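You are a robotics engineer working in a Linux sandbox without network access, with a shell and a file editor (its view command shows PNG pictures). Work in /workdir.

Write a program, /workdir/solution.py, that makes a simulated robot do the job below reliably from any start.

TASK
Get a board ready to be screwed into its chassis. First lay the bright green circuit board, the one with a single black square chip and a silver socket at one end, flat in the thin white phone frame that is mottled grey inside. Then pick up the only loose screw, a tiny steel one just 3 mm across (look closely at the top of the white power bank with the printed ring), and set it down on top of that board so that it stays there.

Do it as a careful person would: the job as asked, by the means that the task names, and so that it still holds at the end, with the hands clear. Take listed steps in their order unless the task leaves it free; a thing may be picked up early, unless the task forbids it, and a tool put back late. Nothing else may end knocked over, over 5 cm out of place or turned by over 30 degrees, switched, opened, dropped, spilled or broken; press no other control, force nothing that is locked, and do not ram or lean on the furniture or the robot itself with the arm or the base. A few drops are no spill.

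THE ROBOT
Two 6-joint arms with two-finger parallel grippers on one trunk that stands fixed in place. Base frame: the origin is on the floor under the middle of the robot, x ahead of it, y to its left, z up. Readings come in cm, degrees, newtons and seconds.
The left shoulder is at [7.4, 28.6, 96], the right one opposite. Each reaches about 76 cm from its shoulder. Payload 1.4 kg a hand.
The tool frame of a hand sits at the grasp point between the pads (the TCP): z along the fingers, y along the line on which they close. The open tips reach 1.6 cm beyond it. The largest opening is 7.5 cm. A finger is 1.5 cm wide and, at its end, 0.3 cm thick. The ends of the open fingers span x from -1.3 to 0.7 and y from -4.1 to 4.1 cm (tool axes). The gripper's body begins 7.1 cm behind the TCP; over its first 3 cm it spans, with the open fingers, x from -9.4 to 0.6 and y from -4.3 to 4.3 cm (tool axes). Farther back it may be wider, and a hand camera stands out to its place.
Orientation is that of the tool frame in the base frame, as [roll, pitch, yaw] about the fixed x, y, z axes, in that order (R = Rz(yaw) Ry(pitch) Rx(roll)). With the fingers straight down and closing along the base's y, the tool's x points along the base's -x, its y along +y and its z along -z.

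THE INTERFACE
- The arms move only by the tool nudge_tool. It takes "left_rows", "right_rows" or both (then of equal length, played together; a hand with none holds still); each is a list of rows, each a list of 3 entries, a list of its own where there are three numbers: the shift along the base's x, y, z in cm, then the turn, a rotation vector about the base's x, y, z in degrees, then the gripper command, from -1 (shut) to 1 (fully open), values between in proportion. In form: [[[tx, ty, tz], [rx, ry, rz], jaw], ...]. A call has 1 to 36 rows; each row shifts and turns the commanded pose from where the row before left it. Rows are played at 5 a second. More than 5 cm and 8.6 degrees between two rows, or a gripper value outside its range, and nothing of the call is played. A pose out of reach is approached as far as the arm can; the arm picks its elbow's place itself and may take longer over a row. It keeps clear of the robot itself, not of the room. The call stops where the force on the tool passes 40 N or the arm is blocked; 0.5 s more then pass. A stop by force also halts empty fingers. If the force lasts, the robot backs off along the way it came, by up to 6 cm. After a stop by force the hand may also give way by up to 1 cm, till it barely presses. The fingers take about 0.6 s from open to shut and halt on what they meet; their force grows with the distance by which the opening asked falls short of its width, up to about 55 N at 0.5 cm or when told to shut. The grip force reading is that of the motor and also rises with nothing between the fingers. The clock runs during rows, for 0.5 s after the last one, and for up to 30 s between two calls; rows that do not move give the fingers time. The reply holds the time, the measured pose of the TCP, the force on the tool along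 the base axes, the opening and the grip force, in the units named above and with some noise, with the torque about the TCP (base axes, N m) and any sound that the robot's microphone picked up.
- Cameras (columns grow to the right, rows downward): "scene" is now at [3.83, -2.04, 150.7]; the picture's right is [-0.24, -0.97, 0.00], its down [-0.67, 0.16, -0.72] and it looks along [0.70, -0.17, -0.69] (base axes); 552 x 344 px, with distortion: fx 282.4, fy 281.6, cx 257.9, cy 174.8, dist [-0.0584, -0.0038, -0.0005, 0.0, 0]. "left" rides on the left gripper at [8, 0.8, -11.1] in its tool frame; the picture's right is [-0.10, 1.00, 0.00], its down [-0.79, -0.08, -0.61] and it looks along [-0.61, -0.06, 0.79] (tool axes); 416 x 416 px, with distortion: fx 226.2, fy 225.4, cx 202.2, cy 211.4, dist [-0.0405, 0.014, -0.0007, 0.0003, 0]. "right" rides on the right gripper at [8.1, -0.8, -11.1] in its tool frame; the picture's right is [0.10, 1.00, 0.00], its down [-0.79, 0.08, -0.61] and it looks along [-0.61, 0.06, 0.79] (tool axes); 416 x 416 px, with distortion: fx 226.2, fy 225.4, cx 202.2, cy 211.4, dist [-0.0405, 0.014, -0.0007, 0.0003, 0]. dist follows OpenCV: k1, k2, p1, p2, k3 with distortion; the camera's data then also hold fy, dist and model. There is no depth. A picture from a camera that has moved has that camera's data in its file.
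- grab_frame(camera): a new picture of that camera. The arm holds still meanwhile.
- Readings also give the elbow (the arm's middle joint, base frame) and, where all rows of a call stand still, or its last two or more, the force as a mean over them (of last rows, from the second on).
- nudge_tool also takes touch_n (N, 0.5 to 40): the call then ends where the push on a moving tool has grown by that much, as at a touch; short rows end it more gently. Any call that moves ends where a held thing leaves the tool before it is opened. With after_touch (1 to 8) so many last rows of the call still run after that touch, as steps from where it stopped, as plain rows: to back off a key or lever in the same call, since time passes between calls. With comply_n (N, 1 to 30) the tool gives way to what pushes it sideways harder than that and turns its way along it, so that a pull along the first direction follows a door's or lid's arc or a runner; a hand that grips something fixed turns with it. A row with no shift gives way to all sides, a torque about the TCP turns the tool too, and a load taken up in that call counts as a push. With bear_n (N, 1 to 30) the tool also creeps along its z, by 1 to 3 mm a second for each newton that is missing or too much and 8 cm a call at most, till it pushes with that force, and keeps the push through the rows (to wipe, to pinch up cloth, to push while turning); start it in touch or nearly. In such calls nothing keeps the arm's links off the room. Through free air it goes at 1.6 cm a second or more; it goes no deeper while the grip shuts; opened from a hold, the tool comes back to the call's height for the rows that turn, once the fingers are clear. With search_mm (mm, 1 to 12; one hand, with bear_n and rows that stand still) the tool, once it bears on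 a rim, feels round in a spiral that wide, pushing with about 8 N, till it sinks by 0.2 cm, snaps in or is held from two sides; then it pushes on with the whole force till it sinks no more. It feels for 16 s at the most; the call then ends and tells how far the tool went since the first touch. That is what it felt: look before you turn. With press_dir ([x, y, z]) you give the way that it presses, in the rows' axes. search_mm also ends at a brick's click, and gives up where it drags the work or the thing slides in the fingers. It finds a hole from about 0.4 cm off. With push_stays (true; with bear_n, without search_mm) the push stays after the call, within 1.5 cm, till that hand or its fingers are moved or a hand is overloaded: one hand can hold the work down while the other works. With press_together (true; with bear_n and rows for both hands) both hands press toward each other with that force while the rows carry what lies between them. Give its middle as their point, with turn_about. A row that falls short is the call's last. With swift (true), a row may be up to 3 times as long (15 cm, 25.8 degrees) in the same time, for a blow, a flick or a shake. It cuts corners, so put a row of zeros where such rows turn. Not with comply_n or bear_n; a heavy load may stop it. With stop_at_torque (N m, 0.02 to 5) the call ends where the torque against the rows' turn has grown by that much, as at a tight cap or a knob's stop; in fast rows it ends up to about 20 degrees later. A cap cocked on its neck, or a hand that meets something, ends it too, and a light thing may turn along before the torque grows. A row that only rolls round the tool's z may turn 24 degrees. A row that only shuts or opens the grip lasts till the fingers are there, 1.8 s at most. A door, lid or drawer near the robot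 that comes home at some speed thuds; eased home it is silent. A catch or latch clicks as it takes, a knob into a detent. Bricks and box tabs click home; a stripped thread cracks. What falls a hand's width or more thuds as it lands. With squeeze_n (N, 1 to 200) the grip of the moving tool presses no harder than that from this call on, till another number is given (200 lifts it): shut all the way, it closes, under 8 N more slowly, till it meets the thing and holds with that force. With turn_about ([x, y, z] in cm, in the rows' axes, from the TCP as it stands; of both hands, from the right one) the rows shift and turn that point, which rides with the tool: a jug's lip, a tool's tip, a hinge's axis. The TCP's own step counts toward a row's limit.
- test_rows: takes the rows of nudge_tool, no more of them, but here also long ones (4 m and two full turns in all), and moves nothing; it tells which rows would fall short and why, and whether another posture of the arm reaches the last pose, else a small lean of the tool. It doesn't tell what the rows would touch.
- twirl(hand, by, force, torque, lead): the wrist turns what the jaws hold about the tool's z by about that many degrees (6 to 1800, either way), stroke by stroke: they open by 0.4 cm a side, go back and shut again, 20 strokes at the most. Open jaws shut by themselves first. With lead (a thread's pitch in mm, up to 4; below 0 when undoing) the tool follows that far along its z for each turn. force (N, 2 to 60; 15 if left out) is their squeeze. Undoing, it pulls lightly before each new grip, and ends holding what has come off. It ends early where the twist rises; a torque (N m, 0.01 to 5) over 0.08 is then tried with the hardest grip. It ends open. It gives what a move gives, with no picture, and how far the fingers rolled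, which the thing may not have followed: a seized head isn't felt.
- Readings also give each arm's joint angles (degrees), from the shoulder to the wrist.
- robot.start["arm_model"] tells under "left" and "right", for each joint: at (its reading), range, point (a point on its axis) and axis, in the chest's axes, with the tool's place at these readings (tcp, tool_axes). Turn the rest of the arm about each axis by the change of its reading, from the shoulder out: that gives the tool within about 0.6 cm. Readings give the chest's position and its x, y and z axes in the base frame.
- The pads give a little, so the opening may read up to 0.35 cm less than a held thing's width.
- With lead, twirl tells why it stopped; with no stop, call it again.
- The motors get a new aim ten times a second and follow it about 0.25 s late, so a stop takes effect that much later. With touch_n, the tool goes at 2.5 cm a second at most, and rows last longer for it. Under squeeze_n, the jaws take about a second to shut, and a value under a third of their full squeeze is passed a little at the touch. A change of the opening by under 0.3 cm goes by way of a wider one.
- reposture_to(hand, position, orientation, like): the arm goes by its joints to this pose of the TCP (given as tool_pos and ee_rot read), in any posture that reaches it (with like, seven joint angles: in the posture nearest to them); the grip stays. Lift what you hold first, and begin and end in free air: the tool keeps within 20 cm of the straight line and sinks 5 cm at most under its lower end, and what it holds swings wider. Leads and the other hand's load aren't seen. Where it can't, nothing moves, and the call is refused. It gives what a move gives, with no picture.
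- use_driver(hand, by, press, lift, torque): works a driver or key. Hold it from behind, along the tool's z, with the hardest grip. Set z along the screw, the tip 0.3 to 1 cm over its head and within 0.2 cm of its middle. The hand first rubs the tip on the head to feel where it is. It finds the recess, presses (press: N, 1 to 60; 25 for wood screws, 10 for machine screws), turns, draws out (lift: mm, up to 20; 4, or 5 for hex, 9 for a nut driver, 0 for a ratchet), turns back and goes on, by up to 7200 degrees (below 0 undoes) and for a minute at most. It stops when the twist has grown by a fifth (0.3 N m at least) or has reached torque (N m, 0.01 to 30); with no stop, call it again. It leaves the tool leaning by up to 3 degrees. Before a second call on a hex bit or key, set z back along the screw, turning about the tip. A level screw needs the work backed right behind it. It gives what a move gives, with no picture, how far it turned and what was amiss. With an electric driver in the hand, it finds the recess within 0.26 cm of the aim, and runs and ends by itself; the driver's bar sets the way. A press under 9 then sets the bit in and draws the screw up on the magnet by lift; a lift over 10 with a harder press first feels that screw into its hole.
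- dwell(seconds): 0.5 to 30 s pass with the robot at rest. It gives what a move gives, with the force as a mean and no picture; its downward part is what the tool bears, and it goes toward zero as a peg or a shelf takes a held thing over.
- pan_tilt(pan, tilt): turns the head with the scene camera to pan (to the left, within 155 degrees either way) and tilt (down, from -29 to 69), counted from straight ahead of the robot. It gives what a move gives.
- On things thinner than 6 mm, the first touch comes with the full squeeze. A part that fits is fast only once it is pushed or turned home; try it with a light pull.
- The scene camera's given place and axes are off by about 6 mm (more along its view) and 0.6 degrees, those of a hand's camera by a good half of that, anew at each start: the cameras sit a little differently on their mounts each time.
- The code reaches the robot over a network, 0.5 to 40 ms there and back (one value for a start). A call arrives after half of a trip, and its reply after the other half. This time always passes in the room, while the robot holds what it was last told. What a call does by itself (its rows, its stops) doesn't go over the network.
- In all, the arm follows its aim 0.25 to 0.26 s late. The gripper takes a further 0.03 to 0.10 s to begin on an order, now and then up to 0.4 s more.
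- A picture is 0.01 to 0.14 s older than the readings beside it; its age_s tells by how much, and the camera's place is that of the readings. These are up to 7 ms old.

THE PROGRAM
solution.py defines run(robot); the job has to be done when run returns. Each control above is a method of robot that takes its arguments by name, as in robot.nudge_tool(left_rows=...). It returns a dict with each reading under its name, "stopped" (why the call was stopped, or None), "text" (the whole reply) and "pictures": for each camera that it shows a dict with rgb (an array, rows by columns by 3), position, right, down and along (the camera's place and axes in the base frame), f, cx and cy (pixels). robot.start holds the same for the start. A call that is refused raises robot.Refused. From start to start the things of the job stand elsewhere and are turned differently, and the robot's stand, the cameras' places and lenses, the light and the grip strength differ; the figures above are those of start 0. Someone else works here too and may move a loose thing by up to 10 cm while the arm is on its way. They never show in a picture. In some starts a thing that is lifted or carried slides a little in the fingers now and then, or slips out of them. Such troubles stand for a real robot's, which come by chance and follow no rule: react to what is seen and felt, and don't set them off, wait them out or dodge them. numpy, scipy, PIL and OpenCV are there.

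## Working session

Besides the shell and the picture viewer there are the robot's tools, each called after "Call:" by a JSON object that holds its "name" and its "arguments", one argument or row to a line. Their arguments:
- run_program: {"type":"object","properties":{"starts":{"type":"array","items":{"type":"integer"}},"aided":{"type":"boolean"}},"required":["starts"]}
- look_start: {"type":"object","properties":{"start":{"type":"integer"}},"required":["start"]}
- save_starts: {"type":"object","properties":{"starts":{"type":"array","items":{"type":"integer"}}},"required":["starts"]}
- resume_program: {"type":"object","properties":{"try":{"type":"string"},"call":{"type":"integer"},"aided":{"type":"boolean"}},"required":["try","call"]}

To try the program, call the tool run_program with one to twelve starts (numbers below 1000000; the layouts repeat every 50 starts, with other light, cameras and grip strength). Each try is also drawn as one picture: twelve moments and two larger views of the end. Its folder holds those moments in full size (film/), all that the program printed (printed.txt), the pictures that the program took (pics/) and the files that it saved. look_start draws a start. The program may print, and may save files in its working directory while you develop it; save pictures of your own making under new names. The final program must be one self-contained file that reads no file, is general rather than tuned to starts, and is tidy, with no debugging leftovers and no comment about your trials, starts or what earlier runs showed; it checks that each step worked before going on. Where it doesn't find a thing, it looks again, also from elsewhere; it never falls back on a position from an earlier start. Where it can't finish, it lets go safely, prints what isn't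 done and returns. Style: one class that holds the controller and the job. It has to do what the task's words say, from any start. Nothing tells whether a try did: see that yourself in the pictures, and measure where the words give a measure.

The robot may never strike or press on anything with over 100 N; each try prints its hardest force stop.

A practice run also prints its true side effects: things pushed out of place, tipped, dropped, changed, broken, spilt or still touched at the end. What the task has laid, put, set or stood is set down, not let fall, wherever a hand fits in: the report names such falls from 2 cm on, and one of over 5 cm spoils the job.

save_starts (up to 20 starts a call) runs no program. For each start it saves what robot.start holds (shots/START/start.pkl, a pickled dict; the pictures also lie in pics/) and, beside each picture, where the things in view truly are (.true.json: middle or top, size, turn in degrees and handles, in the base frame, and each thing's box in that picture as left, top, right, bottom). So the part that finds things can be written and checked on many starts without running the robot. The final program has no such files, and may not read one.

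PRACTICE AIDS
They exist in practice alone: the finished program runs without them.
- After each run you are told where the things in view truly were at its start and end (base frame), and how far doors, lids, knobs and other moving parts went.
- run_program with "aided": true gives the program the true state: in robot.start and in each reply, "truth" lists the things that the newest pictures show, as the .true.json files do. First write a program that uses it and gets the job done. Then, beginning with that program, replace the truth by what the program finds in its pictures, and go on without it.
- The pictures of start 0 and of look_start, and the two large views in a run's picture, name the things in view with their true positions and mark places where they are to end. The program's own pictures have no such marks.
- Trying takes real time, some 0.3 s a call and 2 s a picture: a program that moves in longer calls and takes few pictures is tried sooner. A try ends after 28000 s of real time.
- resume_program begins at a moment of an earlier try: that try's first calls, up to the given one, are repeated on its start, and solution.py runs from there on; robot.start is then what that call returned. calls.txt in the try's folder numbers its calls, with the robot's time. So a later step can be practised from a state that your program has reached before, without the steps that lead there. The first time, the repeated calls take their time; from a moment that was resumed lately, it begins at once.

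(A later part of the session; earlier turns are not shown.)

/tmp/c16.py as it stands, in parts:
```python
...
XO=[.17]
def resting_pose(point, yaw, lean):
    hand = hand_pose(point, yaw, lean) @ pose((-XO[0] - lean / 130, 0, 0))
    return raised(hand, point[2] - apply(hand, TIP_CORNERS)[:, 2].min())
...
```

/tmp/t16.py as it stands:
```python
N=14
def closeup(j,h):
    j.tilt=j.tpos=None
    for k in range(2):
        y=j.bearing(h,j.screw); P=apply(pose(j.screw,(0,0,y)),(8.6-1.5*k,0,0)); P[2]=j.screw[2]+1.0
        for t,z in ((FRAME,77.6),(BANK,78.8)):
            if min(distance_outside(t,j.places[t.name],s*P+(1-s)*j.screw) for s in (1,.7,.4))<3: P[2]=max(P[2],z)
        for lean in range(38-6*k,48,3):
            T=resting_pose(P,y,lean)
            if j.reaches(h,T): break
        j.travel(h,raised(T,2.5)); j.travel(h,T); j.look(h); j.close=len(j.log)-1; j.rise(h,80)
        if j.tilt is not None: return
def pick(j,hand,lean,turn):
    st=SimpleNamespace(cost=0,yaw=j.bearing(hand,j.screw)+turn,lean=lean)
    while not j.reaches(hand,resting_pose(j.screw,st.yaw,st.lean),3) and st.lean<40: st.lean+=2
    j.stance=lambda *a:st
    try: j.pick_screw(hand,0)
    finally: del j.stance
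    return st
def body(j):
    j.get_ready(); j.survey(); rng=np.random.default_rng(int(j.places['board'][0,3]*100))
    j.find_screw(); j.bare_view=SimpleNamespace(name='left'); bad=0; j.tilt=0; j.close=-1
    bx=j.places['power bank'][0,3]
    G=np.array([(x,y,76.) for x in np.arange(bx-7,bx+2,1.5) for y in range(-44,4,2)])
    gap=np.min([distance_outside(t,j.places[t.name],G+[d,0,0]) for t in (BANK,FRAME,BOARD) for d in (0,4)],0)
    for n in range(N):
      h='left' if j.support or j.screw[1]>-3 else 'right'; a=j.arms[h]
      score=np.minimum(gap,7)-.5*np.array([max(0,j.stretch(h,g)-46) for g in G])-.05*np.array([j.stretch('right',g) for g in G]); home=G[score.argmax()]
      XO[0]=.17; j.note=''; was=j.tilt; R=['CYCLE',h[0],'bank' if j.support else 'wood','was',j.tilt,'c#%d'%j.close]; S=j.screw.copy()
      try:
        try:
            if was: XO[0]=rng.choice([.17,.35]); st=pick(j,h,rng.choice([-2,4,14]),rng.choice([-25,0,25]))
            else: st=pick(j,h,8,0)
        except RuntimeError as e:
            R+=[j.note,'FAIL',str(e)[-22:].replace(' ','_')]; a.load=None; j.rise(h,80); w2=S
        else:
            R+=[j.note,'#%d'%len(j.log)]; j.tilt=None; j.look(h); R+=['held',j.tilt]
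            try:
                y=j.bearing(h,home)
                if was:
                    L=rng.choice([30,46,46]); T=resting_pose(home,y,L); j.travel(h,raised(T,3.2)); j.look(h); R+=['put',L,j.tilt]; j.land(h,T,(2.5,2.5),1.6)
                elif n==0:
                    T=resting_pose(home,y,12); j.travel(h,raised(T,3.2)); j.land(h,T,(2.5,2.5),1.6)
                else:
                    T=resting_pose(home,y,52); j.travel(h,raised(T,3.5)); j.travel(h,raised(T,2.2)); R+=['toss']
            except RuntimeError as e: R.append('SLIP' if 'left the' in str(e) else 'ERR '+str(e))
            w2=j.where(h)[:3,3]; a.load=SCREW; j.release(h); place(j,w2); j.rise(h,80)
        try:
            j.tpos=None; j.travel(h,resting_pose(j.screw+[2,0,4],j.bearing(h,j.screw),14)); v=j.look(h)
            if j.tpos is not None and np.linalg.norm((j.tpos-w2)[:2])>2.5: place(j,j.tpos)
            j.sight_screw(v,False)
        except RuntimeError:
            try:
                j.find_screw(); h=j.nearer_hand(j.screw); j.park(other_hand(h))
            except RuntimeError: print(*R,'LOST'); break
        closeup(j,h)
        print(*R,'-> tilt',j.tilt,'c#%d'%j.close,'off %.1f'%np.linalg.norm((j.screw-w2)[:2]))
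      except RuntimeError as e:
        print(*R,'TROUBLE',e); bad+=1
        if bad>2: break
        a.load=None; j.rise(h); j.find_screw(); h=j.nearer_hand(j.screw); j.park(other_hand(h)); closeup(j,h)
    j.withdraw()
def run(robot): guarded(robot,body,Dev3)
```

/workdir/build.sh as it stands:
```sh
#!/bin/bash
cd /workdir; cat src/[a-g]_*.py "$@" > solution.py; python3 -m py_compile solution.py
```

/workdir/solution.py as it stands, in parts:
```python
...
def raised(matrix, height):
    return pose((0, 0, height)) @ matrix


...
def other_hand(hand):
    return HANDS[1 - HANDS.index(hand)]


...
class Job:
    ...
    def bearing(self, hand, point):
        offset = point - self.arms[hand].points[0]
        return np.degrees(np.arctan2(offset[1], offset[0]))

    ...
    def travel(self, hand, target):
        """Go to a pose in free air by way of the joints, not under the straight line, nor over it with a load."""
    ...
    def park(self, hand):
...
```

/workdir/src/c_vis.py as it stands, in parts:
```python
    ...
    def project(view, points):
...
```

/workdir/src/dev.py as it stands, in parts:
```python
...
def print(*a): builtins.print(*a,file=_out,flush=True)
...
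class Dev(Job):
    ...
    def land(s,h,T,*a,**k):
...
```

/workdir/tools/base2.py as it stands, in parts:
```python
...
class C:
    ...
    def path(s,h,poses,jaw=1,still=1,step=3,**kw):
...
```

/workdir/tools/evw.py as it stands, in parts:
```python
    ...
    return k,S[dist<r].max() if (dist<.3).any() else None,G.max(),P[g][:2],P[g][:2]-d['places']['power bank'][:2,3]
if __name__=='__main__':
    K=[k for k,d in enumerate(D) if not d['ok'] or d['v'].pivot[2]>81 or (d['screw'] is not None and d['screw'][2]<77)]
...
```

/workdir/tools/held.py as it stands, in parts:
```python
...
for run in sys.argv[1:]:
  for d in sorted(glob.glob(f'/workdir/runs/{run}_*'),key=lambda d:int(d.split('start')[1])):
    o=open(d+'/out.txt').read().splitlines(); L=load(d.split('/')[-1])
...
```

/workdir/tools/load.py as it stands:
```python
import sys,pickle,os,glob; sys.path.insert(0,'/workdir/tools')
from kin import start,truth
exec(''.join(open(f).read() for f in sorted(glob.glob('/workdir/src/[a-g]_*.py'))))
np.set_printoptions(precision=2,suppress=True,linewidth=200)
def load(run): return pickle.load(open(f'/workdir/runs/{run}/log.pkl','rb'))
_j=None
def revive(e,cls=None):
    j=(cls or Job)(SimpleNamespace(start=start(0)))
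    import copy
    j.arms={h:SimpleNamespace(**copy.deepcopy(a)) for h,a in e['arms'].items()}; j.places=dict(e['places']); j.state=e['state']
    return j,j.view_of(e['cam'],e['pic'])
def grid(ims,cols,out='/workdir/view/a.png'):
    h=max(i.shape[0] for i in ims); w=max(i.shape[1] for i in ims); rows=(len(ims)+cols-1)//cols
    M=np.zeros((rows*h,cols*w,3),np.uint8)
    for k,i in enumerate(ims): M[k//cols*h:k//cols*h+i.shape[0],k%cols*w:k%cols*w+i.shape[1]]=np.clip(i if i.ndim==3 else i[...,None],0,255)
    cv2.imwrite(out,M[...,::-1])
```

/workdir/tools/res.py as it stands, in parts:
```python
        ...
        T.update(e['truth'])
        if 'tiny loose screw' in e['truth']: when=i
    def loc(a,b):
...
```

```bash
cd /workdir; for d in runs/046_*; do echo $d; grep -hE "CYCLE|Error" $d/out.txt | cut -c7-160; done
```

```text
runs/046_start13
l bank was 0 c#-1 L8 x 0.25 y -0.01 dz 0.01 grip 0.06/3 #9 held None -> tilt 0 c#11 off 0.4
l wood was 0 c#11 L8 x 0.31 y -0.05 dz 0.01 grip 0.06/7 #15 held None toss -> tilt 0 c#17 off 2.0
r wood was 0 c#17 L8 x 0.07 y 0.15 dz 0.00 grip 0.26/6 #22 held 4 toss -> tilt None c#50 off 40.4
l bank was None c#50  FAIL no_longer_where_it_was LOST
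runs/046_start18
l bank was 0 c#-1 L8 x 0.38 y 0.04 dz -0.04 grip 0.23/19 #8 held None -> tilt 0 c#10 off 0.4
r wood was 0 c#10 L8 x 0.21 y -0.06 dz 0.01 grip 0.00/38 #15 held 8 toss -> tilt 0 c#17 off 1.5
r wood was 0 c#17 L8 x 0.35 y 0.07 dz 0.00 grip 0.26/7 #20 held 5 toss -> tilt 0 c#22 off 1.0
r wood was 0 c#22 L8 x 0.21 y -0.12 dz 0.04 grip 0.00/52 #25 held 7 toss -> tilt 0 c#27 off 1.4
r wood was 0 c#27 L8 x 0.12 y 0.03 dz 0.02 grip 0.07/4 #31 held 10 toss -> tilt 116 c#33 off 0.7
r wood was 116 c#33 L14 x 0.59 y -0.06 dz -0.01 grip 0.26/9 #39 held 109 put 46 82 -> tilt 116 c#42 off 0.2
r wood was 116 c#42 L14 x 0.66 y -0.05 dz -0.01 grip 0.00/24 #45 held 122 put 46 116 TROUBLE the left hand can't reach its goal
ise RuntimeError(trouble)
eError: the left hand can't reach its goal
ise RuntimeError(trouble)
eError: the screw is nowhere to be seen
runs/046_start19
l bank was 0 c#-1 L8 x 0.37 y 0.05 dz 0.02 grip 0.25/11 #7 held None -> tilt 0 c#9 off 0.1
r wood was 0 c#9 L8 x 0.40 y 0.10 dz 0.05 grip 0.00/50 #13 held 4 toss -> tilt 115 c#15 off 0.3
r wood was 115 c#15 L2 x 0.17 y 0.21 dz -0.01 grip 0.23/9 #19 held 6 put 46 48 -> tilt 0 c#22 off 1.0
r wood was 0 c#22 L8 x 0.21 y 0.16 dz 0.02 grip 0.07/7 #26 held 12 toss -> tilt 90 c#28 off 0.6
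r wood was 90 c#28 L4 x 0.25 y -0.07 dz 0.02 grip 0.25/7 #32 held 85 put 30 67 -> tilt 116 c#35 off 0.8
r wood was 116 c#35 L14 x 0.11 y 0.03 dz -0.03 grip 0.08/2 #39 held 91 put 46 91 -> tilt 90 c#42 off 0.6
r wood was 90 c#42 L4 x 0.30 y -0.09 dz -0.05 grip 0.23/22 #46 held 114 put 46 125 -> tilt 0 c#49 off 1.2
r wood was 0 c#49 L8 x 0.20 y 0.14 dz -0.01 grip 0.22/18 #53 held 6 toss -> tilt 116 c#55 off 0.5
r wood was 116 c#55 L2 x 0.26 y -0.14 dz -0.00 grip 0.25/6 #58 held 101 put 46 63 -> tilt 0 c#61 off 1.4
r wood was 0 c#61 L8 x 0.42 y 0.10 dz 0.00 grip 0.00/26 #65 held 0 toss -> tilt 0 c#67 off 2.5
r wood was 0 c#67 L8 x 0.40 y 0.19 dz -0.01 grip 0.27/6 #71 held 6 toss -> tilt 0 c#73 off 0.3
r wood was 0 c#73 L8 x 0.37 y -0.02 dz 0.44 grip 0.00/43 FAIL ngers_missed_the_screw -> tilt 0 c#79 off 0.2
r wood was 0 c#79 L8 x 0.27 y 0.00 dz 0.04 grip 0.05/11 #83 held 8 toss -> tilt 0 c#85 off 0.5
r wood was 0 c#85 L8 x 0.32 y -0.00 dz 0.05 grip 0.00/54 #90 held 9 toss -> tilt 0 c#92 off 0.4
runs/046_start3
l bank was 0 c#-1  FAIL no_longer_where_it_was -> tilt 0 c#8 off 9.3
l bank was 0 c#8 L8 x 0.11 y 0.06 dz 0.02 grip 0.09/5 #13 held None toss -> tilt 115 c#16 off 0.4
l wood was 115 c#16 L2 x 0.48 y 0.06 dz 0.00 grip 0.24/6 #20 held None put 46 None -> tilt 115 c#24 off 0.3
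l wood was 115 c#24 L2 x 0.32 y -0.00 dz 0.00 grip 0.22/11 #28 held None put 46 None -> tilt 90 c#32 off 0.4
l wood was 90 c#32 L4 x 0.19 y -0.03 dz 0.00 grip 0.22/12 #36 held None put 46 None -> tilt 0 c#40 off 0.5
l wood was 0 c#40 L8 x 0.25 y 0.00 dz 0.02 grip 0.00/57 #44 held None toss -> tilt 0 c#47 off 0.3
l wood was 0 c#47 L8 x 0.27 y -0.06 dz 0.04 grip 0.00/58 #51 held None toss -> tilt 0 c#54 off 0.5
l wood was 0 c#54 L8 x 0.34 y -0.15 dz 0.00 grip 0.24/11 #58 held None toss -> tilt 0 c#61 off 0.2
l wood was 0 c#61 L8 x 0.23 y -0.04 dz 0.03 grip 0.09/4 #65 held None toss -> tilt 0 c#68 off 1.0
l wood was 0 c#68 L8 x 0.23 y -0.14 dz 0.01 grip 0.00/47 #72 held None toss -> tilt 0 c#75 off 1.0
l wood was 0 c#75 L8 x 0.39 y -0.11 dz 0.00 grip 0.24/11 #79 held None toss -> tilt 115 c#82 off 0.3
l wood was 115 c#82 L2 x 0.30 y -0.02 dz -0.02 grip 0.22/10 #86 held None put 30 None -> tilt 115 c#90 off 0.2
l wood was 115 c#90 L4 x 0.24 y -0.05 dz 0.00 grip 0.24/9 #94 held None put 30 None -> tilt 115 c#98 off 0.1
l wood was 115 c#98 L4 x 0.43 y -0.11 dz -0.00 grip 0.24/7 #102 held None put 46 None -> tilt 116 c#106 off 0.5
```

```bash
cd /workdir && cat > tools/close.py <<'E'
import sys; sys.path.insert(0,'/workdir/tools')
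from load import *
import re
def crops(run):
  for d in sorted(glob.glob(f'/workdir/runs/{run}_*'),key=lambda d:int(d.split('start')[1])):
    o=open(d+'/out.txt').read(); L=load(d.split('/')[-1])
    for k in sorted({int(x) for x in re.findall(r'c#(\d+)',o)}):
        t=L[k]['truth'].get('tiny loose screw')
        if t: yield d,k,L[k],t
if __name__=='__main__':
  ims=[]
  for run in sys.argv[1:]:
    for d,k,e,t in crops(run):
        j,v=revive(e); c=j.project(v,np.array([e['screw']+[0,0,.1]]))[0].round().astype(int)
        P=np.pad(v.rgb,((40,40),(40,40),(0,0))); c=c.clip(0,415)+40
        w=P[c[1]-30:c[1]+30,c[0]-30:c[0]+30]; b=cv2.GaussianBlur(w[...,2]-.5*w[...,0],(0,0),2); y,x=np.unravel_index(b[8:-8,8:-8].argmax(),(44,44)); c=c+[x-22,y-22]
        im=P[c[1]-13:c[1]+13,c[0]-13:c[0]+13]; im=cv2.resize(255*(im/im.max())**.8,None,fx=5,fy=5,interpolation=cv2.INTER_CUBIC)
        cv2.putText(im,'%s#%d t%d'%(d.split('start')[1],k,t['tilt']),(2,12),0,.42,(255,255,0),1); cv2.putText(im,'%d,%d'%tuple(c-40),(2,126),0,.36,(255,255,0),1); ims.append(im)
  grid(ims,9)
E
python3 tools/close.py 046
```

```text
(no output)
```

View /workdir/view/a.png

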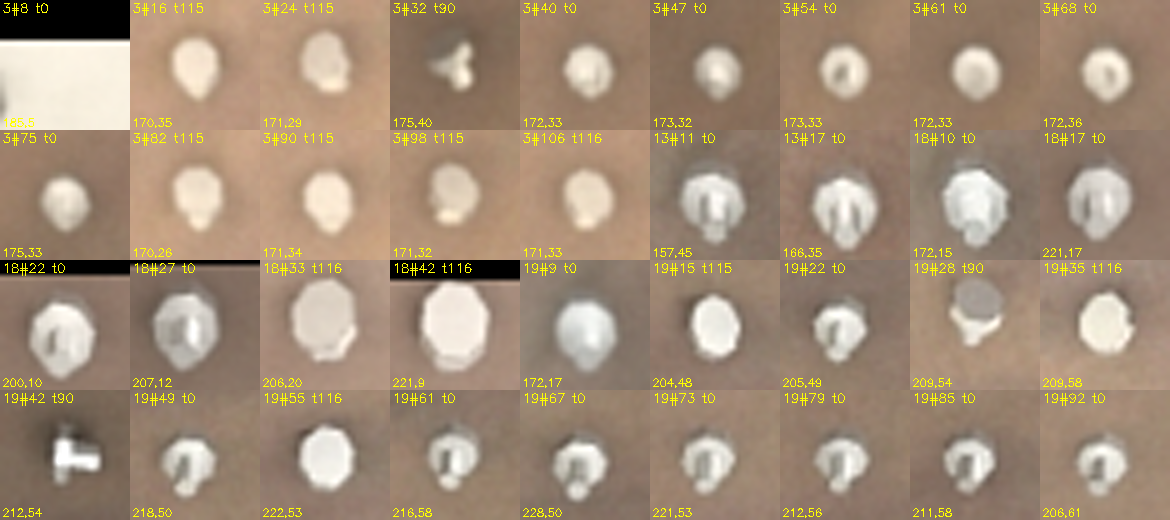

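```bash
cd /workdir && cat > /tmp/k2.py <<'E'
import re,glob,subprocess,collections,numpy as np
rows=[]
for d in glob.glob('/workdir/runs/04[0146]_*'):
    for l in open(d+'/out.txt'):
        m=re.search(r'CYCLE (\w) (\w+) was 0 .*L(\d+) x (\S+) y (\S+) dz (\S+) grip (\S+)/(\d+)',l)
        if m: rows.append((m[1],m[2],int(m[3]),*map(float,m.groups()[3:]),'FAIL' in l))
print(len(rows))
def kind(r): return 'miss' if r[-1] else 'wide' if r[6]>.17 else 'thin'
def tab(key):
    T=collections.defaultdict(collections.Counter)
    for r in rows: T[key(r)][kind(r)]+=1
    for k in sorted(T): print(k,dict(T[k]))
tab(lambda r:r[2]); tab(lambda r:round(r[3]/.1)); tab(lambda r:(r[0],r[1])); tab(lambda r:round(abs(r[4])/.07))
out=subprocess.run('python3 tools/picks.py 033 034 035 036 037 038 039 040 041 042 043'.split(),capture_output=True,text=True,cwd='/workdir')
T=collections.defaultdict(collections.Counter)
for l in out.stdout.splitlines():
    m=re.search(r' L (\S+) .* shut (\S+) .* op (\S+) (\S+)( MISS)?',l)
    if m and m[1]!='?': T[int(m[1])//4*4]['rode' if float(m[2])>.13 else 'wide' if float(m[3])>.17 else 'thin']+=1
for k in sorted(T): print(k,dict(T[k]))
print(out.stderr[-300:])
E
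python3 /tmp/k2.py; grep -n -A22 "PICKED" runs/043_start208/out.txt | head -26 | cut -c1-200
```

```text
68
8 {'thin': 34, 'wide': 26, 'miss': 6}
10 {'thin': 1}
18 {'wide': 1}
0 {'wide': 1, 'thin': 2}
1 {'thin': 5, 'wide': 2}
2 {'thin': 14, 'wide': 5, 'miss': 1}
3 {'thin': 8, 'wide': 6, 'miss': 3}
4 {'wide': 7, 'thin': 6, 'miss': 2}
5 {'wide': 3}
6 {'wide': 3}
('l', 'bank') {'thin': 7, 'wide': 5, 'miss': 2}
('l', 'wood') {'thin': 20, 'wide': 18, 'miss': 3}
('r', 'wood') {'thin': 8, 'wide': 4, 'miss': 1}
0 {'thin': 13, 'wide': 5, 'miss': 3}
1 {'thin': 11, 'wide': 9, 'miss': 2}
2 {'wide': 8, 'thin': 7}
3 {'wide': 5, 'thin': 4, 'miss': 1}
8 {'thin': 3, 'wide': 5}
28 {'wide': 1}
[:i] if 'trace' in x][-1]; sm=[x for x in o[:i] if 'sighted miss' in x][-1]; ld=[x for x in o[:i] if 'landed miss' in x][-1]
                                                                                             ~~~~~~~~~~~~~~~~~~~~~~~~~~~~~~~~~~~~~~~~~^^^^
IndexError: list index out of range

83:    PICKED lean 8 l true [48.42 11.22 79.44] lag [-0.42  0.15 -0.86] [0.6 1.3 0. ] F [6.8, -2.9, -2.0] op 0.23 9.6  149.6
84-  look#17 left t=154 board[43.7, -10.4, 76.9]/44.0/0
85-    spot frame [ 43.45 -11.88  76.  ] 43.4 err [ 3.4   0.85  0.   -0.93] q [48.  56.3 58.3 41.3 88.2  0.5]
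86-    poised l true [ 42.3  -11.11  78.27] lag [ 0.02 -0.11  0.13] [-0.3 -0.2  0. ] F [1.1, -1.2, 0.6] op 0.23 9.5  157.8
87-    trace z-floor/aim-floor 2.42/1.60 1.73/1.25 1.60/0.90 1.56/0.55 1.54/0.20 1.51/-0.15 1.61/0.94
88-    down l true [ 42.01 -10.96  76.95] lag [ 0.13 -0.23  0.67] [-0.4 -0.5  0. ] F [-4.9, 4.3, 1.4] op 0.23 9.4  164.7
89-    landed miss [ 0.01 -0.27  0.01] [-0.1 -0.   0. ] l true [ 42.01 -10.96  76.95] lag [ 0.13 -0.23  0.67] [-0.4 -0.5  0. ] F [-4.9, 4.3, 1.4] op 0.23 9.4  164.7
90-    jaw 0.7 l true [ 42.03 -10.98  76.96] lag [ 0.16 -0.25  0.68] [-0.5 -0.6  0. ] F [-3.38, 3.83, 1.28] op 0.63 0.1  165.8
91-    jaw 7.5 l true [ 42.63 -11.7   79.99] lag [-0.25  0.24 -0.68] [ 0.6  0.7 -0.1] F [1.98, -1.83, -1.24] op 7.49 0.0  169.3
92-  look#18 right t=181 board[44.0, -10.4, 76.9]/44.0/0
93-    spot frame [43.84 -9.71 76.  ] 43.0 err [-1.22  3.56  0.   -0.47] q [25.8 25.9 98.3 37.8 90.2  0. ]
94-    seated True [0.26 0.04 0.6 ] -0.4232883457438823
95-    specks board 4.3@[42.8 -8.6] 1.8@[48.  -8.4] 1.1@[46.6 -9.3]
96-  look#19 right t=183 board[44.0, -10.4, 76.9]/44.0/0
97-    spot power bank [48.29 10.88 76.  ] 89.3 err [-1.55  3.09  0.   -0.54] q [ 28.   21.6 108.   29.2  90.5   0.3]
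98-    spot frame [43.84 -9.69 76.  ] 43.1 err [-1.5   3.62  0.   -0.59] q [ 28.   21.6 108.   29.2  90.5   0.3]
99-    specks wood 1.9@[ 38.7 -16.8] 1.3@[ 42.5 -17.5] 1.2@[36.8 -7.2]
100-  look#20 left t=192 board[44.0, -10.4, 76.9]/44.0/0
101-    spot power bank [48.43  9.36 76.  ] 89.4 err [ 2.52 -0.63  0.   -0.31] q [24.2 32.3 87.  41.  93.9 23.2]
102-  look#21 left t=194 board[44.0, -10.4, 76.9]/44.0/0
103-    spot power bank [47.78  9.38 76.  ] 89.2 err [ 2.3   2.    0.   -0.61] q [ 25.6  39.8  88.2  19.7 101.1  22.9]
104-    specks bank 4.5@[50.2 14.3] 3.7@[49.2 11.2] 3.6@[46.3  7.2]
105-  look#22 right t=205 board[44.0, -10.4, 76.9]/44.0/0
--
212:    PICKED lean 8 l true [51.05 14.09 79.53] lag [-0.35  0.08 -0.77] [ 0.4  1.2 -0. ] F [0.7, -0.2, -1.8] op 0.0 18.4  375.7
213-  look#53 left t=381 board[44.0, -10.4, 76.9]/44.0/0 screw[42.6, -9.7, 76.9]/17.0/116
```

```bash
cd /workdir && cat > /tmp/k3.py <<'E'
import re,glob,collections,numpy as np
T=collections.defaultdict(collections.Counter)
for d in sorted(glob.glob('/workdir/runs/0[34]*_*')):
    if int(d[14:17])<31: continue
    try: o=open(d+'/out.txt').read().splitlines()
    except: continue
    for l in o:
        m=re.search(r'PICKED lean (\d+) (\w).* op (\S+) (\S+)',l)
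        if m: T[int(m[1])//4*4,]['wide' if float(m[3])>.17 else 'thin' if float(m[3])>.02 or float(m[4])>33 else 'weak']+=1
for k in sorted(T): print(k,dict(T[k]))
E
python3 /tmp/k3.py
```

```text
(4,) {'wide': 5}
(8,) {'wide': 60, 'thin': 75, 'weak': 4}
(12,) {'wide': 5, 'thin': 11, 'weak': 2}
(16,) {'wide': 4, 'thin': 24}
(20,) {'thin': 3}
(28,) {'wide': 1}
```

```bash
cd /workdir && python3 - <<'E'
s=open('/tmp/t16.py').read()
s=s.replace("N=14","N=13")
s=s.replace("""            if was: XO[0]=rng.choice([.17,.35]); st=pick(j,h,rng.choice([-2,4,14]),rng.choice([-25,0,25]))
            else: st=pick(j,h,8,0)""","""            if was: XO[0]=.22; st=pick(j,h,0,0)
            else: XO[0]=rng.choice([.08,.17]); st=pick(j,h,rng.choice([13,16,19]),0)
            XO[0]=.17""")
s=s.replace("L=rng.choice([30,46,46])","L=46")
s=s.replace("""                elif n==0:
                    T=resting_pose(home,y,12); j.travel(h,raised(T,3.2)); j.land(h,T,(2.5,2.5),1.6)
                else:
                    T=resting_pose(home,y,52); j.travel(h,raised(T,3.5)); j.travel(h,raised(T,2.2)); R+=['toss']""","""                else:
                    L=rng.choice([14,30,44]); T=resting_pose(home,y,L); R+=['put',L]; j.travel(h,raised(T,2.5)); j.land(h,T,(2.5,2.5),1.6)""")
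s=s.replace("home=G[score.argmax()]","home=G[score.argmax()] if n>5 else S0+[-.5,0,0]")
s=s.replace("j.tilt=0; j.close=-1","j.tilt=0; j.close=-1; S0=j.screw.copy()")
s=s.replace("(8.6-1.5*k,0,0)","(7-1.5*k,0,0)").replace("range(38-6*k,48,3)","range(34-8*k,48,3)")
s=s.replace("closeup(j,h)\n        print","j.park(other_hand(h)); closeup(j,h)\n        print")
s=s.replace("j.travel(h,resting_pose(j.screw+[2,0,4],j.bearing(h,j.screw),14))","j.travel(h,resting_pose(j.screw+[2,0,4],j.bearing(h,j.screw),24))")
open('/tmp/t17.py','w').write(s)
E
./build.sh src/dev.py /tmp/c16.py /tmp/t17.py; cd /tmp && python3 -c "
import runpy; g=runpy.run_path('/workdir/solution.py'); print('Dev3' in g)"
```

```text
True
```

Call:
{"name": "run_program", "arguments": {
  "starts": [63,69,68,53,59,66,61,58],
  "aided": true
}}

```text
start 63: the program ran to its end; ended at 341 s after 236 calls; force stops 0; side effects: loose screw tipped; picture: runs/047_start63/film.png
truly, at the start (base frame, cm): charging board middle [48.6, -29.5, 76.3], turned -152.0 degrees; white phone frame middle [66.5, -6.5, 76.3], turned 87.0 degrees; wireless power bank middle [47.9, 15.0, 76.9], turned 0.0 degrees; power bank button middle [50.4, 6.9, 77.9], slid to -0.0 (shut 0.0, open 0.2); red opened phone middle [68.5, 7.0, 76.4], turned -90.0 degrees
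truly, at the end (base frame, cm): charging board middle [48.6, -29.5, 76.3], turned -152.0 degrees; white phone frame middle [66.5, -6.5, 76.3], turned 87.0 degrees; red opened phone middle [68.5, 7.0, 76.4], turned -90.0 degrees; hot plate power button middle [84.3, 4.8, 79.1], slid to -0.0 (shut 0.0, open 0.2); gold back cover middle [83.0, 15.5, 76.3], turned -4.0 degrees; power bank button middle [50.4, 6.6, 77.9], slid to -0.0 (shut 0.0, open 0.2); wireless power bank middle [47.9, 14.7, 76.9], turned 0.0 degrees; hot plate dial middle [83.5, -7.8, 78.8], turned to -50.0 degrees (shut -50.0, open 50.0); screen hot plate middle [90.0, -2.0, 79.6], turned -90.0 degrees; beige rag middle [89.9, 27.3, 77.0], its own corners [[81.3, 30.9, 76.3], [84.9, 19.7, 76.2], [97.4, 24.5, 76.6], [95.2, 34.7, 76.8]], 73% lying open; dark grey phone middle [87.0, 33.4, 76.9], turned 13.0 degrees; alcohol spray bottle middle [101.0, 5.5, 87.2], turned -90.0 degrees; alcohol spray bottle trigger middle [101.0, 8.5, 94.0], turned to -0.0 degrees (shut 0.0, open 20.0); green lens cloth middle [94.9, 31.4, 76.4], its own corners [[92.0, 34.7, 76.3], [92.8, 27.8, 76.4], [93.0, 27.3, 76.5], [91.9, 34.2, 76.4]], 56% lying open; green precision screwdriver middle [87.5, 42.1, 77.0], turned -6.0 degrees; yellow tester screwdriver middle [80.8, 47.1, 76.9], turned 40.0 degrees
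truly, parts that move: power bank button slides from 0 (shut) to 2 (open) mm: -0 at the start, -0 to -0 on the way, -0 at the end; hot plate power button slides from 0 (shut) to 2 (open) mm: -0 at the start, -0 to -0 on the way, -0 at the end; hot plate dial turns from -50 (shut) to 50 (open) degrees: -50 at the start, -50 to -50 on the way, -50 at the end; alcohol spray bottle trigger turns from 0 (shut) to 20 (open) degrees: -0 at the start, -0 to -0 on the way, -0 at the end; charger lid turns from 0 (shut) to 105 (open) degrees: -0 at the start, -0 to -0 on the way, -0 at the end

start 69: the program ran to its end; ended at 855 s after 596 calls; force stops 0; side effects: none; picture: runs/047_start69/film.png
truly, at the start (base frame, cm): charging board middle [39.3, -29.7, 76.3], turned 34.0 degrees; white phone frame middle [62.9, -11.8, 76.3], turned -86.0 degrees; wireless power bank middle [47.9, 10.0, 76.9], turned 0.0 degrees; power bank button middle [50.4, 1.9, 77.9], slid to -0.0 (shut 0.0, open 0.2); red opened phone middle [68.5, 2.0, 76.4], turned -90.0 degrees
truly, at the end (base frame, cm): charging board middle [39.3, -29.7, 76.3], turned 34.0 degrees; white phone frame middle [62.9, -11.8, 76.3], turned -86.0 degrees; tiny loose screw middle [41.1, -40.6, 76.1], turned -136.0 degrees; wireless power bank middle [47.9, 9.9, 76.9], turned 0.0 degrees
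truly, parts that move: power bank button slides from 0 (shut) to 2 (open) mm: -0 at the start, -0 to -0 on the way, -0 at the end; hot plate dial turns from -50 (shut) to 50 (open) degrees: -50 at the start, -50 to -50 on the way, -50 at the end; hot plate power button slides from 0 (shut) to 2 (open) mm: -0 at the start, -0 to -0 on the way, -0 at the end; charger lid turns from 0 (shut) to 105 (open) degrees: -0 at the start, -0 to -0 on the way, -0 at the end

start 68: the program ran to its end; ended at 1040 s after 681 calls; force stops 0; side effects: none; picture: runs/047_start68/film.png
truly, at the start (base frame, cm): charging board middle [44.6, -25.3, 76.3], turned -117.0 degrees; white phone frame middle [58.4, -10.8, 76.3], turned -4.0 degrees; wireless power bank middle [47.9, 10.0, 76.9], turned 0.0 degrees; power bank button middle [50.4, 1.9, 77.9], slid to -0.0 (shut 0.0, open 0.2); red opened phone middle [68.5, 2.0, 76.4], turned -90.0 degrees
truly, at the end (base frame, cm): charging board middle [44.6, -25.3, 76.3], turned -117.0 degrees; white phone frame middle [58.4, -10.8, 76.3], turned -4.0 degrees; tiny loose screw middle [42.6, -41.6, 76.1], turned -130.0 degrees; wireless power bank middle [47.9, 9.8, 76.9], turned 0.0 degrees
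truly, parts that move: power bank button slides from 0 (shut) to 2 (open) mm: -0 at the start, -0 to -0 on the way, -0 at the end; hot plate power button slides from 0 (shut) to 2 (open) mm: -0 at the start, -0 to -0 on the way, -0 at the end; hot plate dial turns from -50 (shut) to 50 (open) degrees: -50 at the start, -50 to -50 on the way, -50 at the end; charger lid turns from 0 (shut) to 105 (open) degrees: -0 at the start, -0 to -0 on the way, -0 at the end

start 53: the program ran to its end; ended at 877 s after 600 calls; force stops 0; side effects: none; picture: runs/047_start53/film.png
truly, at the start (base frame, cm): charging board middle [49.6, -23.9, 76.3], turned 64.0 degrees; white phone frame middle [55.8, -5.2, 76.3], turned 153.0 degrees; wireless power bank middle [47.9, 15.0, 76.9], turned 0.0 degrees; power bank button middle [50.4, 6.9, 77.9], slid to -0.0 (shut 0.0, open 0.2); red opened phone middle [68.5, 7.0, 76.4], turned -90.0 degrees
truly, at the end (base frame, cm): charging board middle [49.6, -23.9, 76.3], turned 64.0 degrees; white phone frame middle [55.8, -5.2, 76.3], turned 153.0 degrees; tiny loose screw middle [41.3, -1.3, 76.1], turned -101.0 degrees; wireless power bank middle [48.0, 15.0, 76.9], turned 0.0 degrees
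truly, parts that move: power bank button slides from 0 (shut) to 2 (open) mm: -0 at the start, -0 to -0 on the way, -0 at the end; hot plate power button slides from 0 (shut) to 2 (open) mm: -0 at the start, -0 to -0 on the way, -0 at the end; hot plate dial turns from -50 (shut) to 50 (open) degrees: -50 at the start, -50 to -50 on the way, -50 at the end

start 59: the program ran to its end; ended at 1003 s after 716 calls; force stops 0; side effects: none; picture: runs/047_start59/film.png
truly, at the start (base frame, cm): charging board middle [41.1, -3.6, 76.3], turned -122.0 degrees; white phone frame middle [65.4, 0.0, 76.3], turned -23.0 degrees; wireless power bank middle [47.9, 20.0, 76.9], turned 0.0 degrees; red opened phone middle [68.5, 12.0, 76.4], turned -90.0 degrees
truly, at the end (base frame, cm): charging board middle [41.1, -3.6, 76.3], turned -122.0 degrees; white phone frame middle [65.4, 0.0, 76.3], turned -23.0 degrees; wireless power bank middle [47.9, 19.9, 76.9], turned 0.0 degrees
truly, parts that move: hot plate power button slides from 0 (shut) to 2 (open) mm: -0 at the start, -0 to -0 on the way, -0 at the end; power bank button slides from 0 (shut) to 2 (open) mm: -0 at the start, -0 to -0 on the way, -0 at the end; hot plate dial turns from -50 (shut) to 50 (open) degrees: -50 at the start, -50 to -50 on the way, -50 at the end; charger lid turns from 0 (shut) to 105 (open) degrees: -0 at the start, -0 to -0 on the way, -0 at the end; charger power button slides from 0 (shut) to 2 (open) mm: -0 at the start, -0 to -0 on the way, -0 at the end

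start 66: the program ran to its end; ended at 905 s after 586 calls; force stops 0; side effects: none; picture: runs/047_start66/film.png
truly, at the start (base frame, cm): charging board middle [48.8, -27.4, 76.3], turned -178.0 degrees; white phone frame middle [50.9, -15.2, 76.3], turned 175.0 degrees; power bank button middle [45.4, 6.9, 77.9], slid to -0.0 (shut 0.0, open 0.2); wireless power bank middle [42.9, 15.0, 76.9], turned 0.0 degrees; red opened phone middle [63.5, 7.0, 76.4], turned -90.0 degrees
truly, at the end (base frame, cm): charging board middle [48.8, -27.4, 76.3], turned -178.0 degrees; white phone frame middle [50.9, -15.2, 76.3], turned 175.0 degrees; tiny loose screw middle [36.3, -34.3, 76.1], turned -3.0 degrees; wireless power bank middle [42.9, 14.8, 76.9], turned 0.0 degrees
truly, parts that move: power bank button slides from 0 (shut) to 2 (open) mm: -0 at the start, -0 to -0 on the way, -0 at the end; hot plate dial turns from -50 (shut) to 50 (open) degrees: -50 at the start, -50 to -50 on the way, -50 at the end; hot plate power button slides from 0 (shut) to 2 (open) mm: -0 at the start, -0 to -0 on the way, -0 at the end; charger lid turns from 0 (shut) to 105 (open) degrees: -0 at the start, -0 to -0 on the way, -0 at the end

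start 61: the program ran to its end; ended at 902 s after 585 calls; force stops 0; side effects: none; picture: runs/047_start61/film.png
truly, at the start (base frame, cm): charging board middle [36.4, -16.1, 76.3], turned -80.0 degrees; white phone frame middle [57.6, -11.0, 76.3], turned 105.0 degrees; wireless power bank middle [42.9, 15.0, 76.9], turned 0.0 degrees; power bank button middle [45.4, 6.9, 77.9], slid to -0.0 (shut 0.0, open 0.2); red opened phone middle [63.5, 7.0, 76.4], turned -90.0 degrees
truly, at the end (base frame, cm): charging board middle [36.4, -16.1, 76.3], turned -80.0 degrees; white phone frame middle [57.6, -11.0, 76.3], turned 105.0 degrees; tiny loose screw middle [36.4, -29.9, 76.1], turned -64.0 degrees; wireless power bank middle [42.9, 14.7, 76.9], turned 0.0 degrees
truly, parts that move: power bank button slides from 0 (shut) to 2 (open) mm: -0 at the start, -0 to -0 on the way, -0 at the end; hot plate power button slides from 0 (shut) to 2 (open) mm: -0 at the start, -0 to -0 on the way, -0 at the end; hot plate dial turns from -50 (shut) to 50 (open) degrees: -50 at the start, -50 to -50 on the way, -50 at the end; charger lid turns from 0 (shut) to 105 (open) degrees: -0 at the start, -0 to -0 on the way, -0 at the end

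start 58: the program ran to its end; ended at 850 s after 536 calls; force stops 0; side effects: none; picture: runs/047_start58/film.png
truly, at the start (base frame, cm): charging board middle [40.8, -30.0, 76.3], turned -30.0 degrees; white phone frame middle [43.8, -10.6, 76.3], turned 44.0 degrees; wireless power bank middle [47.9, 10.0, 76.9], turned 0.0 degrees; power bank button middle [50.4, 1.9, 77.9], slid to -0.0 (shut 0.0, open 0.2)
truly, at the end (base frame, cm): charging board middle [40.8, -30.0, 76.3], turned -30.0 degrees; white phone frame middle [43.8, -10.6, 76.3], turned 44.0 degrees; tiny loose screw middle [41.6, -1.5, 76.1], turned 163.0 degrees; wireless power bank middle [47.9, 9.8, 76.9], turned 0.0 degrees
truly, parts that move: power bank button slides from 0 (shut) to 2 (open) mm: -0 at the start, -0 to -0 on the way, -0 at the end; hot plate power button slides from 0 (shut) to 2 (open) mm: -0 at the start, -0 to -0 on the way, -0 at the end; hot plate dial turns from -50 (shut) to 50 (open) degrees: -50 at the start, -50 to -50 on the way, -50 at the end
```

```bash
cd /workdir; cat > tools/cyc.py <<'E'
import re,glob,sys,collections,numpy as np
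T=collections.defaultdict(collections.Counter)
for run in sys.argv[1:]:
  for d in sorted(glob.glob(f'/workdir/runs/{run}_*')):
    for l in open(d+'/out.txt'):
        if not l.startswith('CYCLE'): continue
        m=re.search(r'CYCLE (\w) (\w+) was (\S+) .*L(-?\d+) x (\S+) y (\S+) dz (\S+) grip (\S+)/(\d+)',l); t=re.search(r'tilt (\S+)',l); off=re.search(r'off (\S+)',l)
        odd=not m or 'FAIL' in l or m[3]!='0' or not t or t[1]!='0' or float(off[1])>1.5 or float(m[8])>.17
        if m and m[3] in('0','None'):
            k='miss' if 'FAIL' in l else 'wide' if float(m[8])>.17 else 'thin'
            T['L',int(m[4])//3*3+1][k]+=1; T['x',round(float(m[5])/.1)][k]+=1
        if odd: print(d[-3:].strip('t'),l[6:].strip()[:140])
for k in sorted(T): print(k,dict(T[k]))
E
python3 tools/cyc.py 047
```

```text
53 l bank was 0 c#16 L13 x 0.42 y -0.09 dz -0.00 grip 0.23/19 #22 held None put 30 -> tilt 0 c#24 off 0.3
53 l bank was 0 c#24 L19 x 0.50 y -0.05 dz 0.00 grip 0.21/20 #32 held None put 14 -> tilt 0 c#34 off 0.3
53 l bank was 0 c#34 L19 x 0.53 y -0.16 dz -0.01 grip 0.25/8 #39 held None put 14 SLIP -> tilt 0 c#41 off 1.8
58 r wood was 0 c#60  FAIL no_longer_where_it_was -> tilt 0 c#63 off 11.0
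58 l wood was 0 c#63 L19 x 0.41 y -0.04 dz -0.00 grip 0.25/10 #68 held 5 put 30 SLIP -> tilt 115 c#70 off 5.2
58 l wood was 115 c#70 L0 x 0.22 y 0.13 dz 0.01 grip 0.25/10 #73 held 117 put 46 92 -> tilt 90 c#76 off 0.2
58 l wood was 90 c#76 L0 x 0.20 y 0.11 dz 0.01 grip 0.22/10 #79 held 106 put 46 69 -> tilt 116 c#82 off 0.2
58 l wood was 116 c#82 L0 x 0.25 y -0.08 dz 0.02 grip 0.22/10 #88 held 104 put 46 64 -> tilt 0 c#91 off 0.5
59 l bank was 0 c#9 L19 x 0.47 y -0.04 dz 0.00 grip 0.25/11 #13 held None put 30 -> tilt 0 c#15 off 0.4
59 l bank was 0 c#36 L19 x 0.50 y 0.13 dz 0.00 grip 0.25/11 #42 held None put 14 SLIP -> tilt 0 c#54 off 14.6
59 r wood was 0 c#86 L13 x 0.23 y -0.02 dz 0.00 grip 0.25/11 #90 held None put 14 -> tilt 0 c#92 off 1.0
59 r wood was 0 c#92  FAIL ng_away_from_the_screw -> tilt 0 c#102 off 0.6
61 l bank was 0 c#9 L19 x 0.17 y 0.20 dz 0.18 grip 0.00/46 FAIL ngers_missed_the_screw -> tilt 0 c#15 off 0.4
63 l bank was 0 c#-1 L13 x 0.35 y -0.04 dz 0.18 grip -0.01/0 FAIL ngers_missed_the_screw -> tilt 0 c#10 off 0.2
63 l bank was 0 c#26 L16 x 0.32 y 0.22 dz 0.08 grip -0.01/49 #31 held None put 14 TROUBLE the left hand can't reach its goal
66 l bank was 0 c#-1 L19 x 0.42 y 0.14 dz 0.03 grip 0.00/26 #6 held None put 30 -> tilt 90 c#8 off 0.3
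66 l bank was 90 c#8 L0 x 0.22 y -0.12 dz -0.01 grip 0.21/11 #14 held None put 46 None -> tilt 115 c#17 off 0.4
66 l bank was 115 c#17 L0 x 0.34 y 0.09 dz -0.00 grip 0.28/6 #22 held None put 46 None -> tilt 115 c#25 off 0.4
66 l bank was 115 c#25 L0 x 0.22 y 0.07 dz -0.01 grip 0.26/10 #32 held None put 46 None -> tilt 115 c#35 off 0.4
66 l bank was 115 c#35 L0 x 0.30 y -0.19 dz -0.02 grip 0.21/11 #42 held None put 46 None -> tilt 116 c#45 off 0.3
66 l bank was 116 c#45 L0 x 0.26 y -0.04 dz -0.01 grip 0.21/11 #50 held None put 46 None -> tilt 116 c#53 off 0.4
66 l bank was 116 c#53 L0 x 0.17 y 0.02 dz 0.00 grip 0.25/11 #58 held None put 46 None -> tilt 116 c#61 off 0.3
66 r wood was 116 c#61 L0 x 0.23 y 0.14 dz -0.01 grip 0.25/11 #66 held 121 put 46 162 -> tilt 116 c#69 off 0.3
66 r wood was 116 c#69 L0 x 0.31 y 0.12 dz 0.00 grip 0.22/18 #73 held 122 put 46 161 -> tilt 0 c#76 off 0.3
68 l bank was 0 c#-1  FAIL no_longer_where_it_was -> tilt 0 c#8 off 8.6
68 l bank was 0 c#22 L16 x 0.16 y 0.16 dz 0.16 grip 0.00/42 FAIL ngers_missed_the_screw -> tilt 0 c#29 off 0.2
68 l bank was 0 c#36 L16 x 0.18 y 0.07 dz 0.05 grip 0.00/2 FAIL ngers_missed_the_screw -> tilt 0 c#42 off 0.8
68 r wood was 0 c#49 L19 x 0.38 y 0.06 dz 0.00 grip 0.24/8 #53 held 6 put 14 -> tilt 0 c#55 off 0.4
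68 r wood was 0 c#64  FAIL ng_away_from_the_screw -> tilt 0 c#71 off 0.1
68 r wood was 0 c#80  FAIL ng_away_from_the_screw -> tilt 0 c#89 off 0.1
68 r wood was 0 c#89  FAIL ng_away_from_the_screw -> tilt 0 c#97 off 1.4
('L', 13) {'thin': 14, 'wide': 2, 'miss': 1}
('L', 16) {'thin': 30, 'miss': 2}
('L', 19) {'wide': 6, 'thin': 22, 'miss': 1}
('x', 0) {'thin': 3}
('x', 1) {'thin': 8}
('x', 2) {'thin': 24, 'wide': 1, 'miss': 3}
('x', 3) {'thin': 13, 'miss': 1}
('x', 4) {'thin': 14, 'wide': 3}
('x', 5) {'wide': 4, 'thin': 4}
```

```bash
cd /workdir && grep -n "look#30" -A30 runs/047_start63/out.txt | cut -c1-220; grep -n "look#43" -B14 -A6 runs/046_start18/out.txt | cut -c1-200 | head -5;  grep -n "look#22 " -A10 runs/046_start13/out.txt | cut -c1-200
```

```text
156:  look#30 left t=247 board[48.6, -29.5, 76.3]/-152.0/0
157-    spot power bank [47.96 14.24 76.  ] 90.6 err [ 3.04  1.61  0.   -0.27] q [17.  40.5 91.7 29.3 87.2 -0.2]
158-    specks bank 8.4@[48.8 15.9] 5.7@[49.8 14.8] 3.9@[49.3  6.5]
159-    sighted miss [-0.01  0.04 -0.13]
160-    landed miss [-0.01  0.04  0.13] [-0.1  0.1 -0.2] l true [49.   15.92 78.09] lag [ 0.21 -0.1   0.52] [-0.2 -0.5 -0. ] F [3.4, -0.3, 2.2] op 3.0 0.1  247.2
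161-    jaw 0.9 l true [49.18 16.05 78.06] lag [0.39 0.04 0.49] [ 0.2 -0.9  0.3] F [-1.58, 0.6, 2.37] op 0.88 0.4  249.8
162-    jaw 0.0 l true [49.27 15.99 78.15] lag [ 0.49 -0.02  0.58] [-0.  -1.1  0.2] F [-1.11, 0.51, 3.17] op 0.0 49.1  251.2
163-    PICKED lean 16 l true [49.69 15.89 79.11] lag [-0.42  0.15 -1.19] [ 0.3  1.4 -0. ] F [0.4, -0.2, -2.6] op 0.0 49.7  252.7
164-  look#31 left t=253 board[48.6, -29.5, 76.3]/-152.0/0
165-    poised l true [48.24 16.17 78.85] lag [ 0.05  0.   -0.3 ] [-0.   0.   0.2] F [-0.2, -0.2, 0.0] op 0.0 38.6  257.7
166-    trace z-floor/aim-floor 1.68/1.60 1.64/1.25 1.60/0.90 1.58/0.55 1.55/0.20 1.66/1.09
167-    down l true [47.99 16.37 78.01] lag [0.27 0.05 0.57] [-0.2 -0.6  0.1] F [2.5, -0.2, 3.8] op 0.0 38.5  263.6
168-    landed miss [0.28 0.05 0.06] [-0.  -0.1  0.3] l true [47.99 16.37 78.01] lag [0.27 0.05 0.57] [-0.2 -0.6  0.1] F [2.5, -0.2, 3.8] op 0.0 38.5  263.6
169-    jaw 0.7 l true [48.09 16.32 77.99] lag [0.37 0.01 0.55] [ 0.  -0.9  0.1] F [-3.25, 1.27, 2.4] op 0.57 0.0  265.4
170-  look#32 left t=269 board[48.6, -29.5, 76.3]/-152.0/0
171-    spot power bank [48.04 14.29 76.  ] 90.5 err [ 3.07  1.5   0.   -0.52] q [16.3 34.  96.6 24.  87.1 -0.4]
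172-    specks bank 4.7@[49.1  5.6] 2.9@[48.2  6.8] 2.5@[49.2 16.3]
173-  look#33 left t=271 board[48.6, -29.5, 76.3]/-152.0/0
174-    spot power bank [48.45 14.   76.  ] 90.7 err [ 3.2  -0.45  0.   -0.42] q [20.5 30.8 90.8 40.3 93.7 20.8]
175-  look#34 left t=274 board[48.6, -29.5, 76.3]/-152.0/0
176-    spot power bank [47.9  14.24 76.  ] 90.5 err [ 3.13  2.12  0.   -0.66] q [20.2 36.3 95.1 15.4 98.5 19.5]
177-    specks bank 4.0@[49. 16.] 3.7@[50.2 19.2] 3.4@[49.3  6.6]
178-  look#35 left t=276 board[48.6, -29.5, 76.3]/-152.0/0
179-    spot power bank [48.43 13.96 76.  ] 90.7 err [ 3.39 -0.42  0.   -0.43] q [20.8 29.8 92.  39.3 94.7 20.8]
180-  look#36 left t=278 board[48.6, -29.5, 76.3]/-152.0/0
181-    spot power bank [48.15 13.83 76.  ] 89.7 err [ 3.67  1.09  0.   -0.4 ] q [24.4 39.5 90.5 16.4 95.5 15.1]
182-    specks bank 3.8@[49.3  5.5] 2.5@[50.4 19.2] 2.1@[49.5 11.7]
183-  look#37 left t=281 board[48.6, -29.5, 76.3]/-152.0/0
184-    spot power bank [48.52 14.2  76.  ] 91.0 err [ 3.36 -0.59  0.   -0.38] q [21.  32.8 87.4 43.1 93.4 20.4]
185-  look#38 left t=283 board[48.6, -29.5, 76.3]/-152.0/0
186-    spot power bank [48.4  14.24 76.  ] 91.8 err [ 1.95  0.34  0.   -0.38] q [ 14.8  34.   99.   14.1 100.2  22.2]
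178-    jaw 0.0 r true [ 42.69 -38.92  76.19] lag [ 0.3  -0.18  0.45] [-0.2 -0.8 -0.1] F [-1.44, 0.49, 2.15] op 0.26 9.1  392.7
179-    PICKED lean 14 r true [ 44.64 -39.62  79.7 ] lag [-0.26 -0.16 -0.6 ] [ 0.3  0.7 -0.2] F [4.2, -0.7, -2.2] op 0.26 9.1  394.8
180-  look#39 right t=395 board[44.6, -25.3, 76.3]/-117.0/0 screw[43.9, -39.4, 79.5]/-42.0/109
181-  look#40 right t=398 board[44.6, -25.3, 76.3]/-117.0/0 screw[40.8, -38.1, 78.4]/-125.0/82
182-    poised r true [ 42.15 -38.49  77.52] lag [ 0.04 -0.23 -0.11] [-0.  -0.2  0.2] F [-0.8, 0.3, 0.7] op 0.26 9.1  401.7
113:  look#22 right t=244 board[48.6, -29.5, 76.3]/-152.0/0 screw[44.2, -0.8, 79.5]/-142.0/4
114-    jaw 0.7 r true [ 41.37 -19.66  78.98] lag [0.14 0.24 0.31] [ 0.1 -0.3 -0. ] F [0.1, 0.87, 2.57] op 0.7 0.0  251.3
115-  look#23 right t=257 board[48.6, -29.5, 76.3]/-152.0/0 screw[42.8, -19.4, 76.1]/74.0/116
116-    specks wood 6.8@[ 43.2 -18.8] 1.3@[ 40.8 -21.5] 1.1@[ 44.4 -23.3]
117-  look#24 right t=259 board[48.6, -29.5, 76.3]/-152.0/0 screw[42.8, -19.4, 76.1]/74.0/116
118-    specks wood 2.4@[ 43.4 -18.7] 1.5@[ 41.  -21.4] 1.3@[ 41.2 -13.1]
119-  look#25 right t=262 board[48.6, -29.5, 76.3]/-152.0/0 screw[42.8, -19.4, 76.1]/74.0/116
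120-    specks wood 1.0@[ 29.3 -20.8] 0.8@[ 25.4 -18.8] 0.8@[ 26.4 -13.3]
121-  look#26 right t=264 board[48.6, -29.5, 76.3]/-152.0/0 screw[42.8, -19.4, 76.1]/74.0/116
122-    specks wood 2.0@[ 40.8 -28.9] 1.6@[ 41.8 -27.9] 1.4@[ 39.6 -37.4]
123-  look#27 right t=267 board[48.6, -29.5, 76.3]/-152.0/0 screw[42.8, -19.4, 76.1]/74.0/116
```

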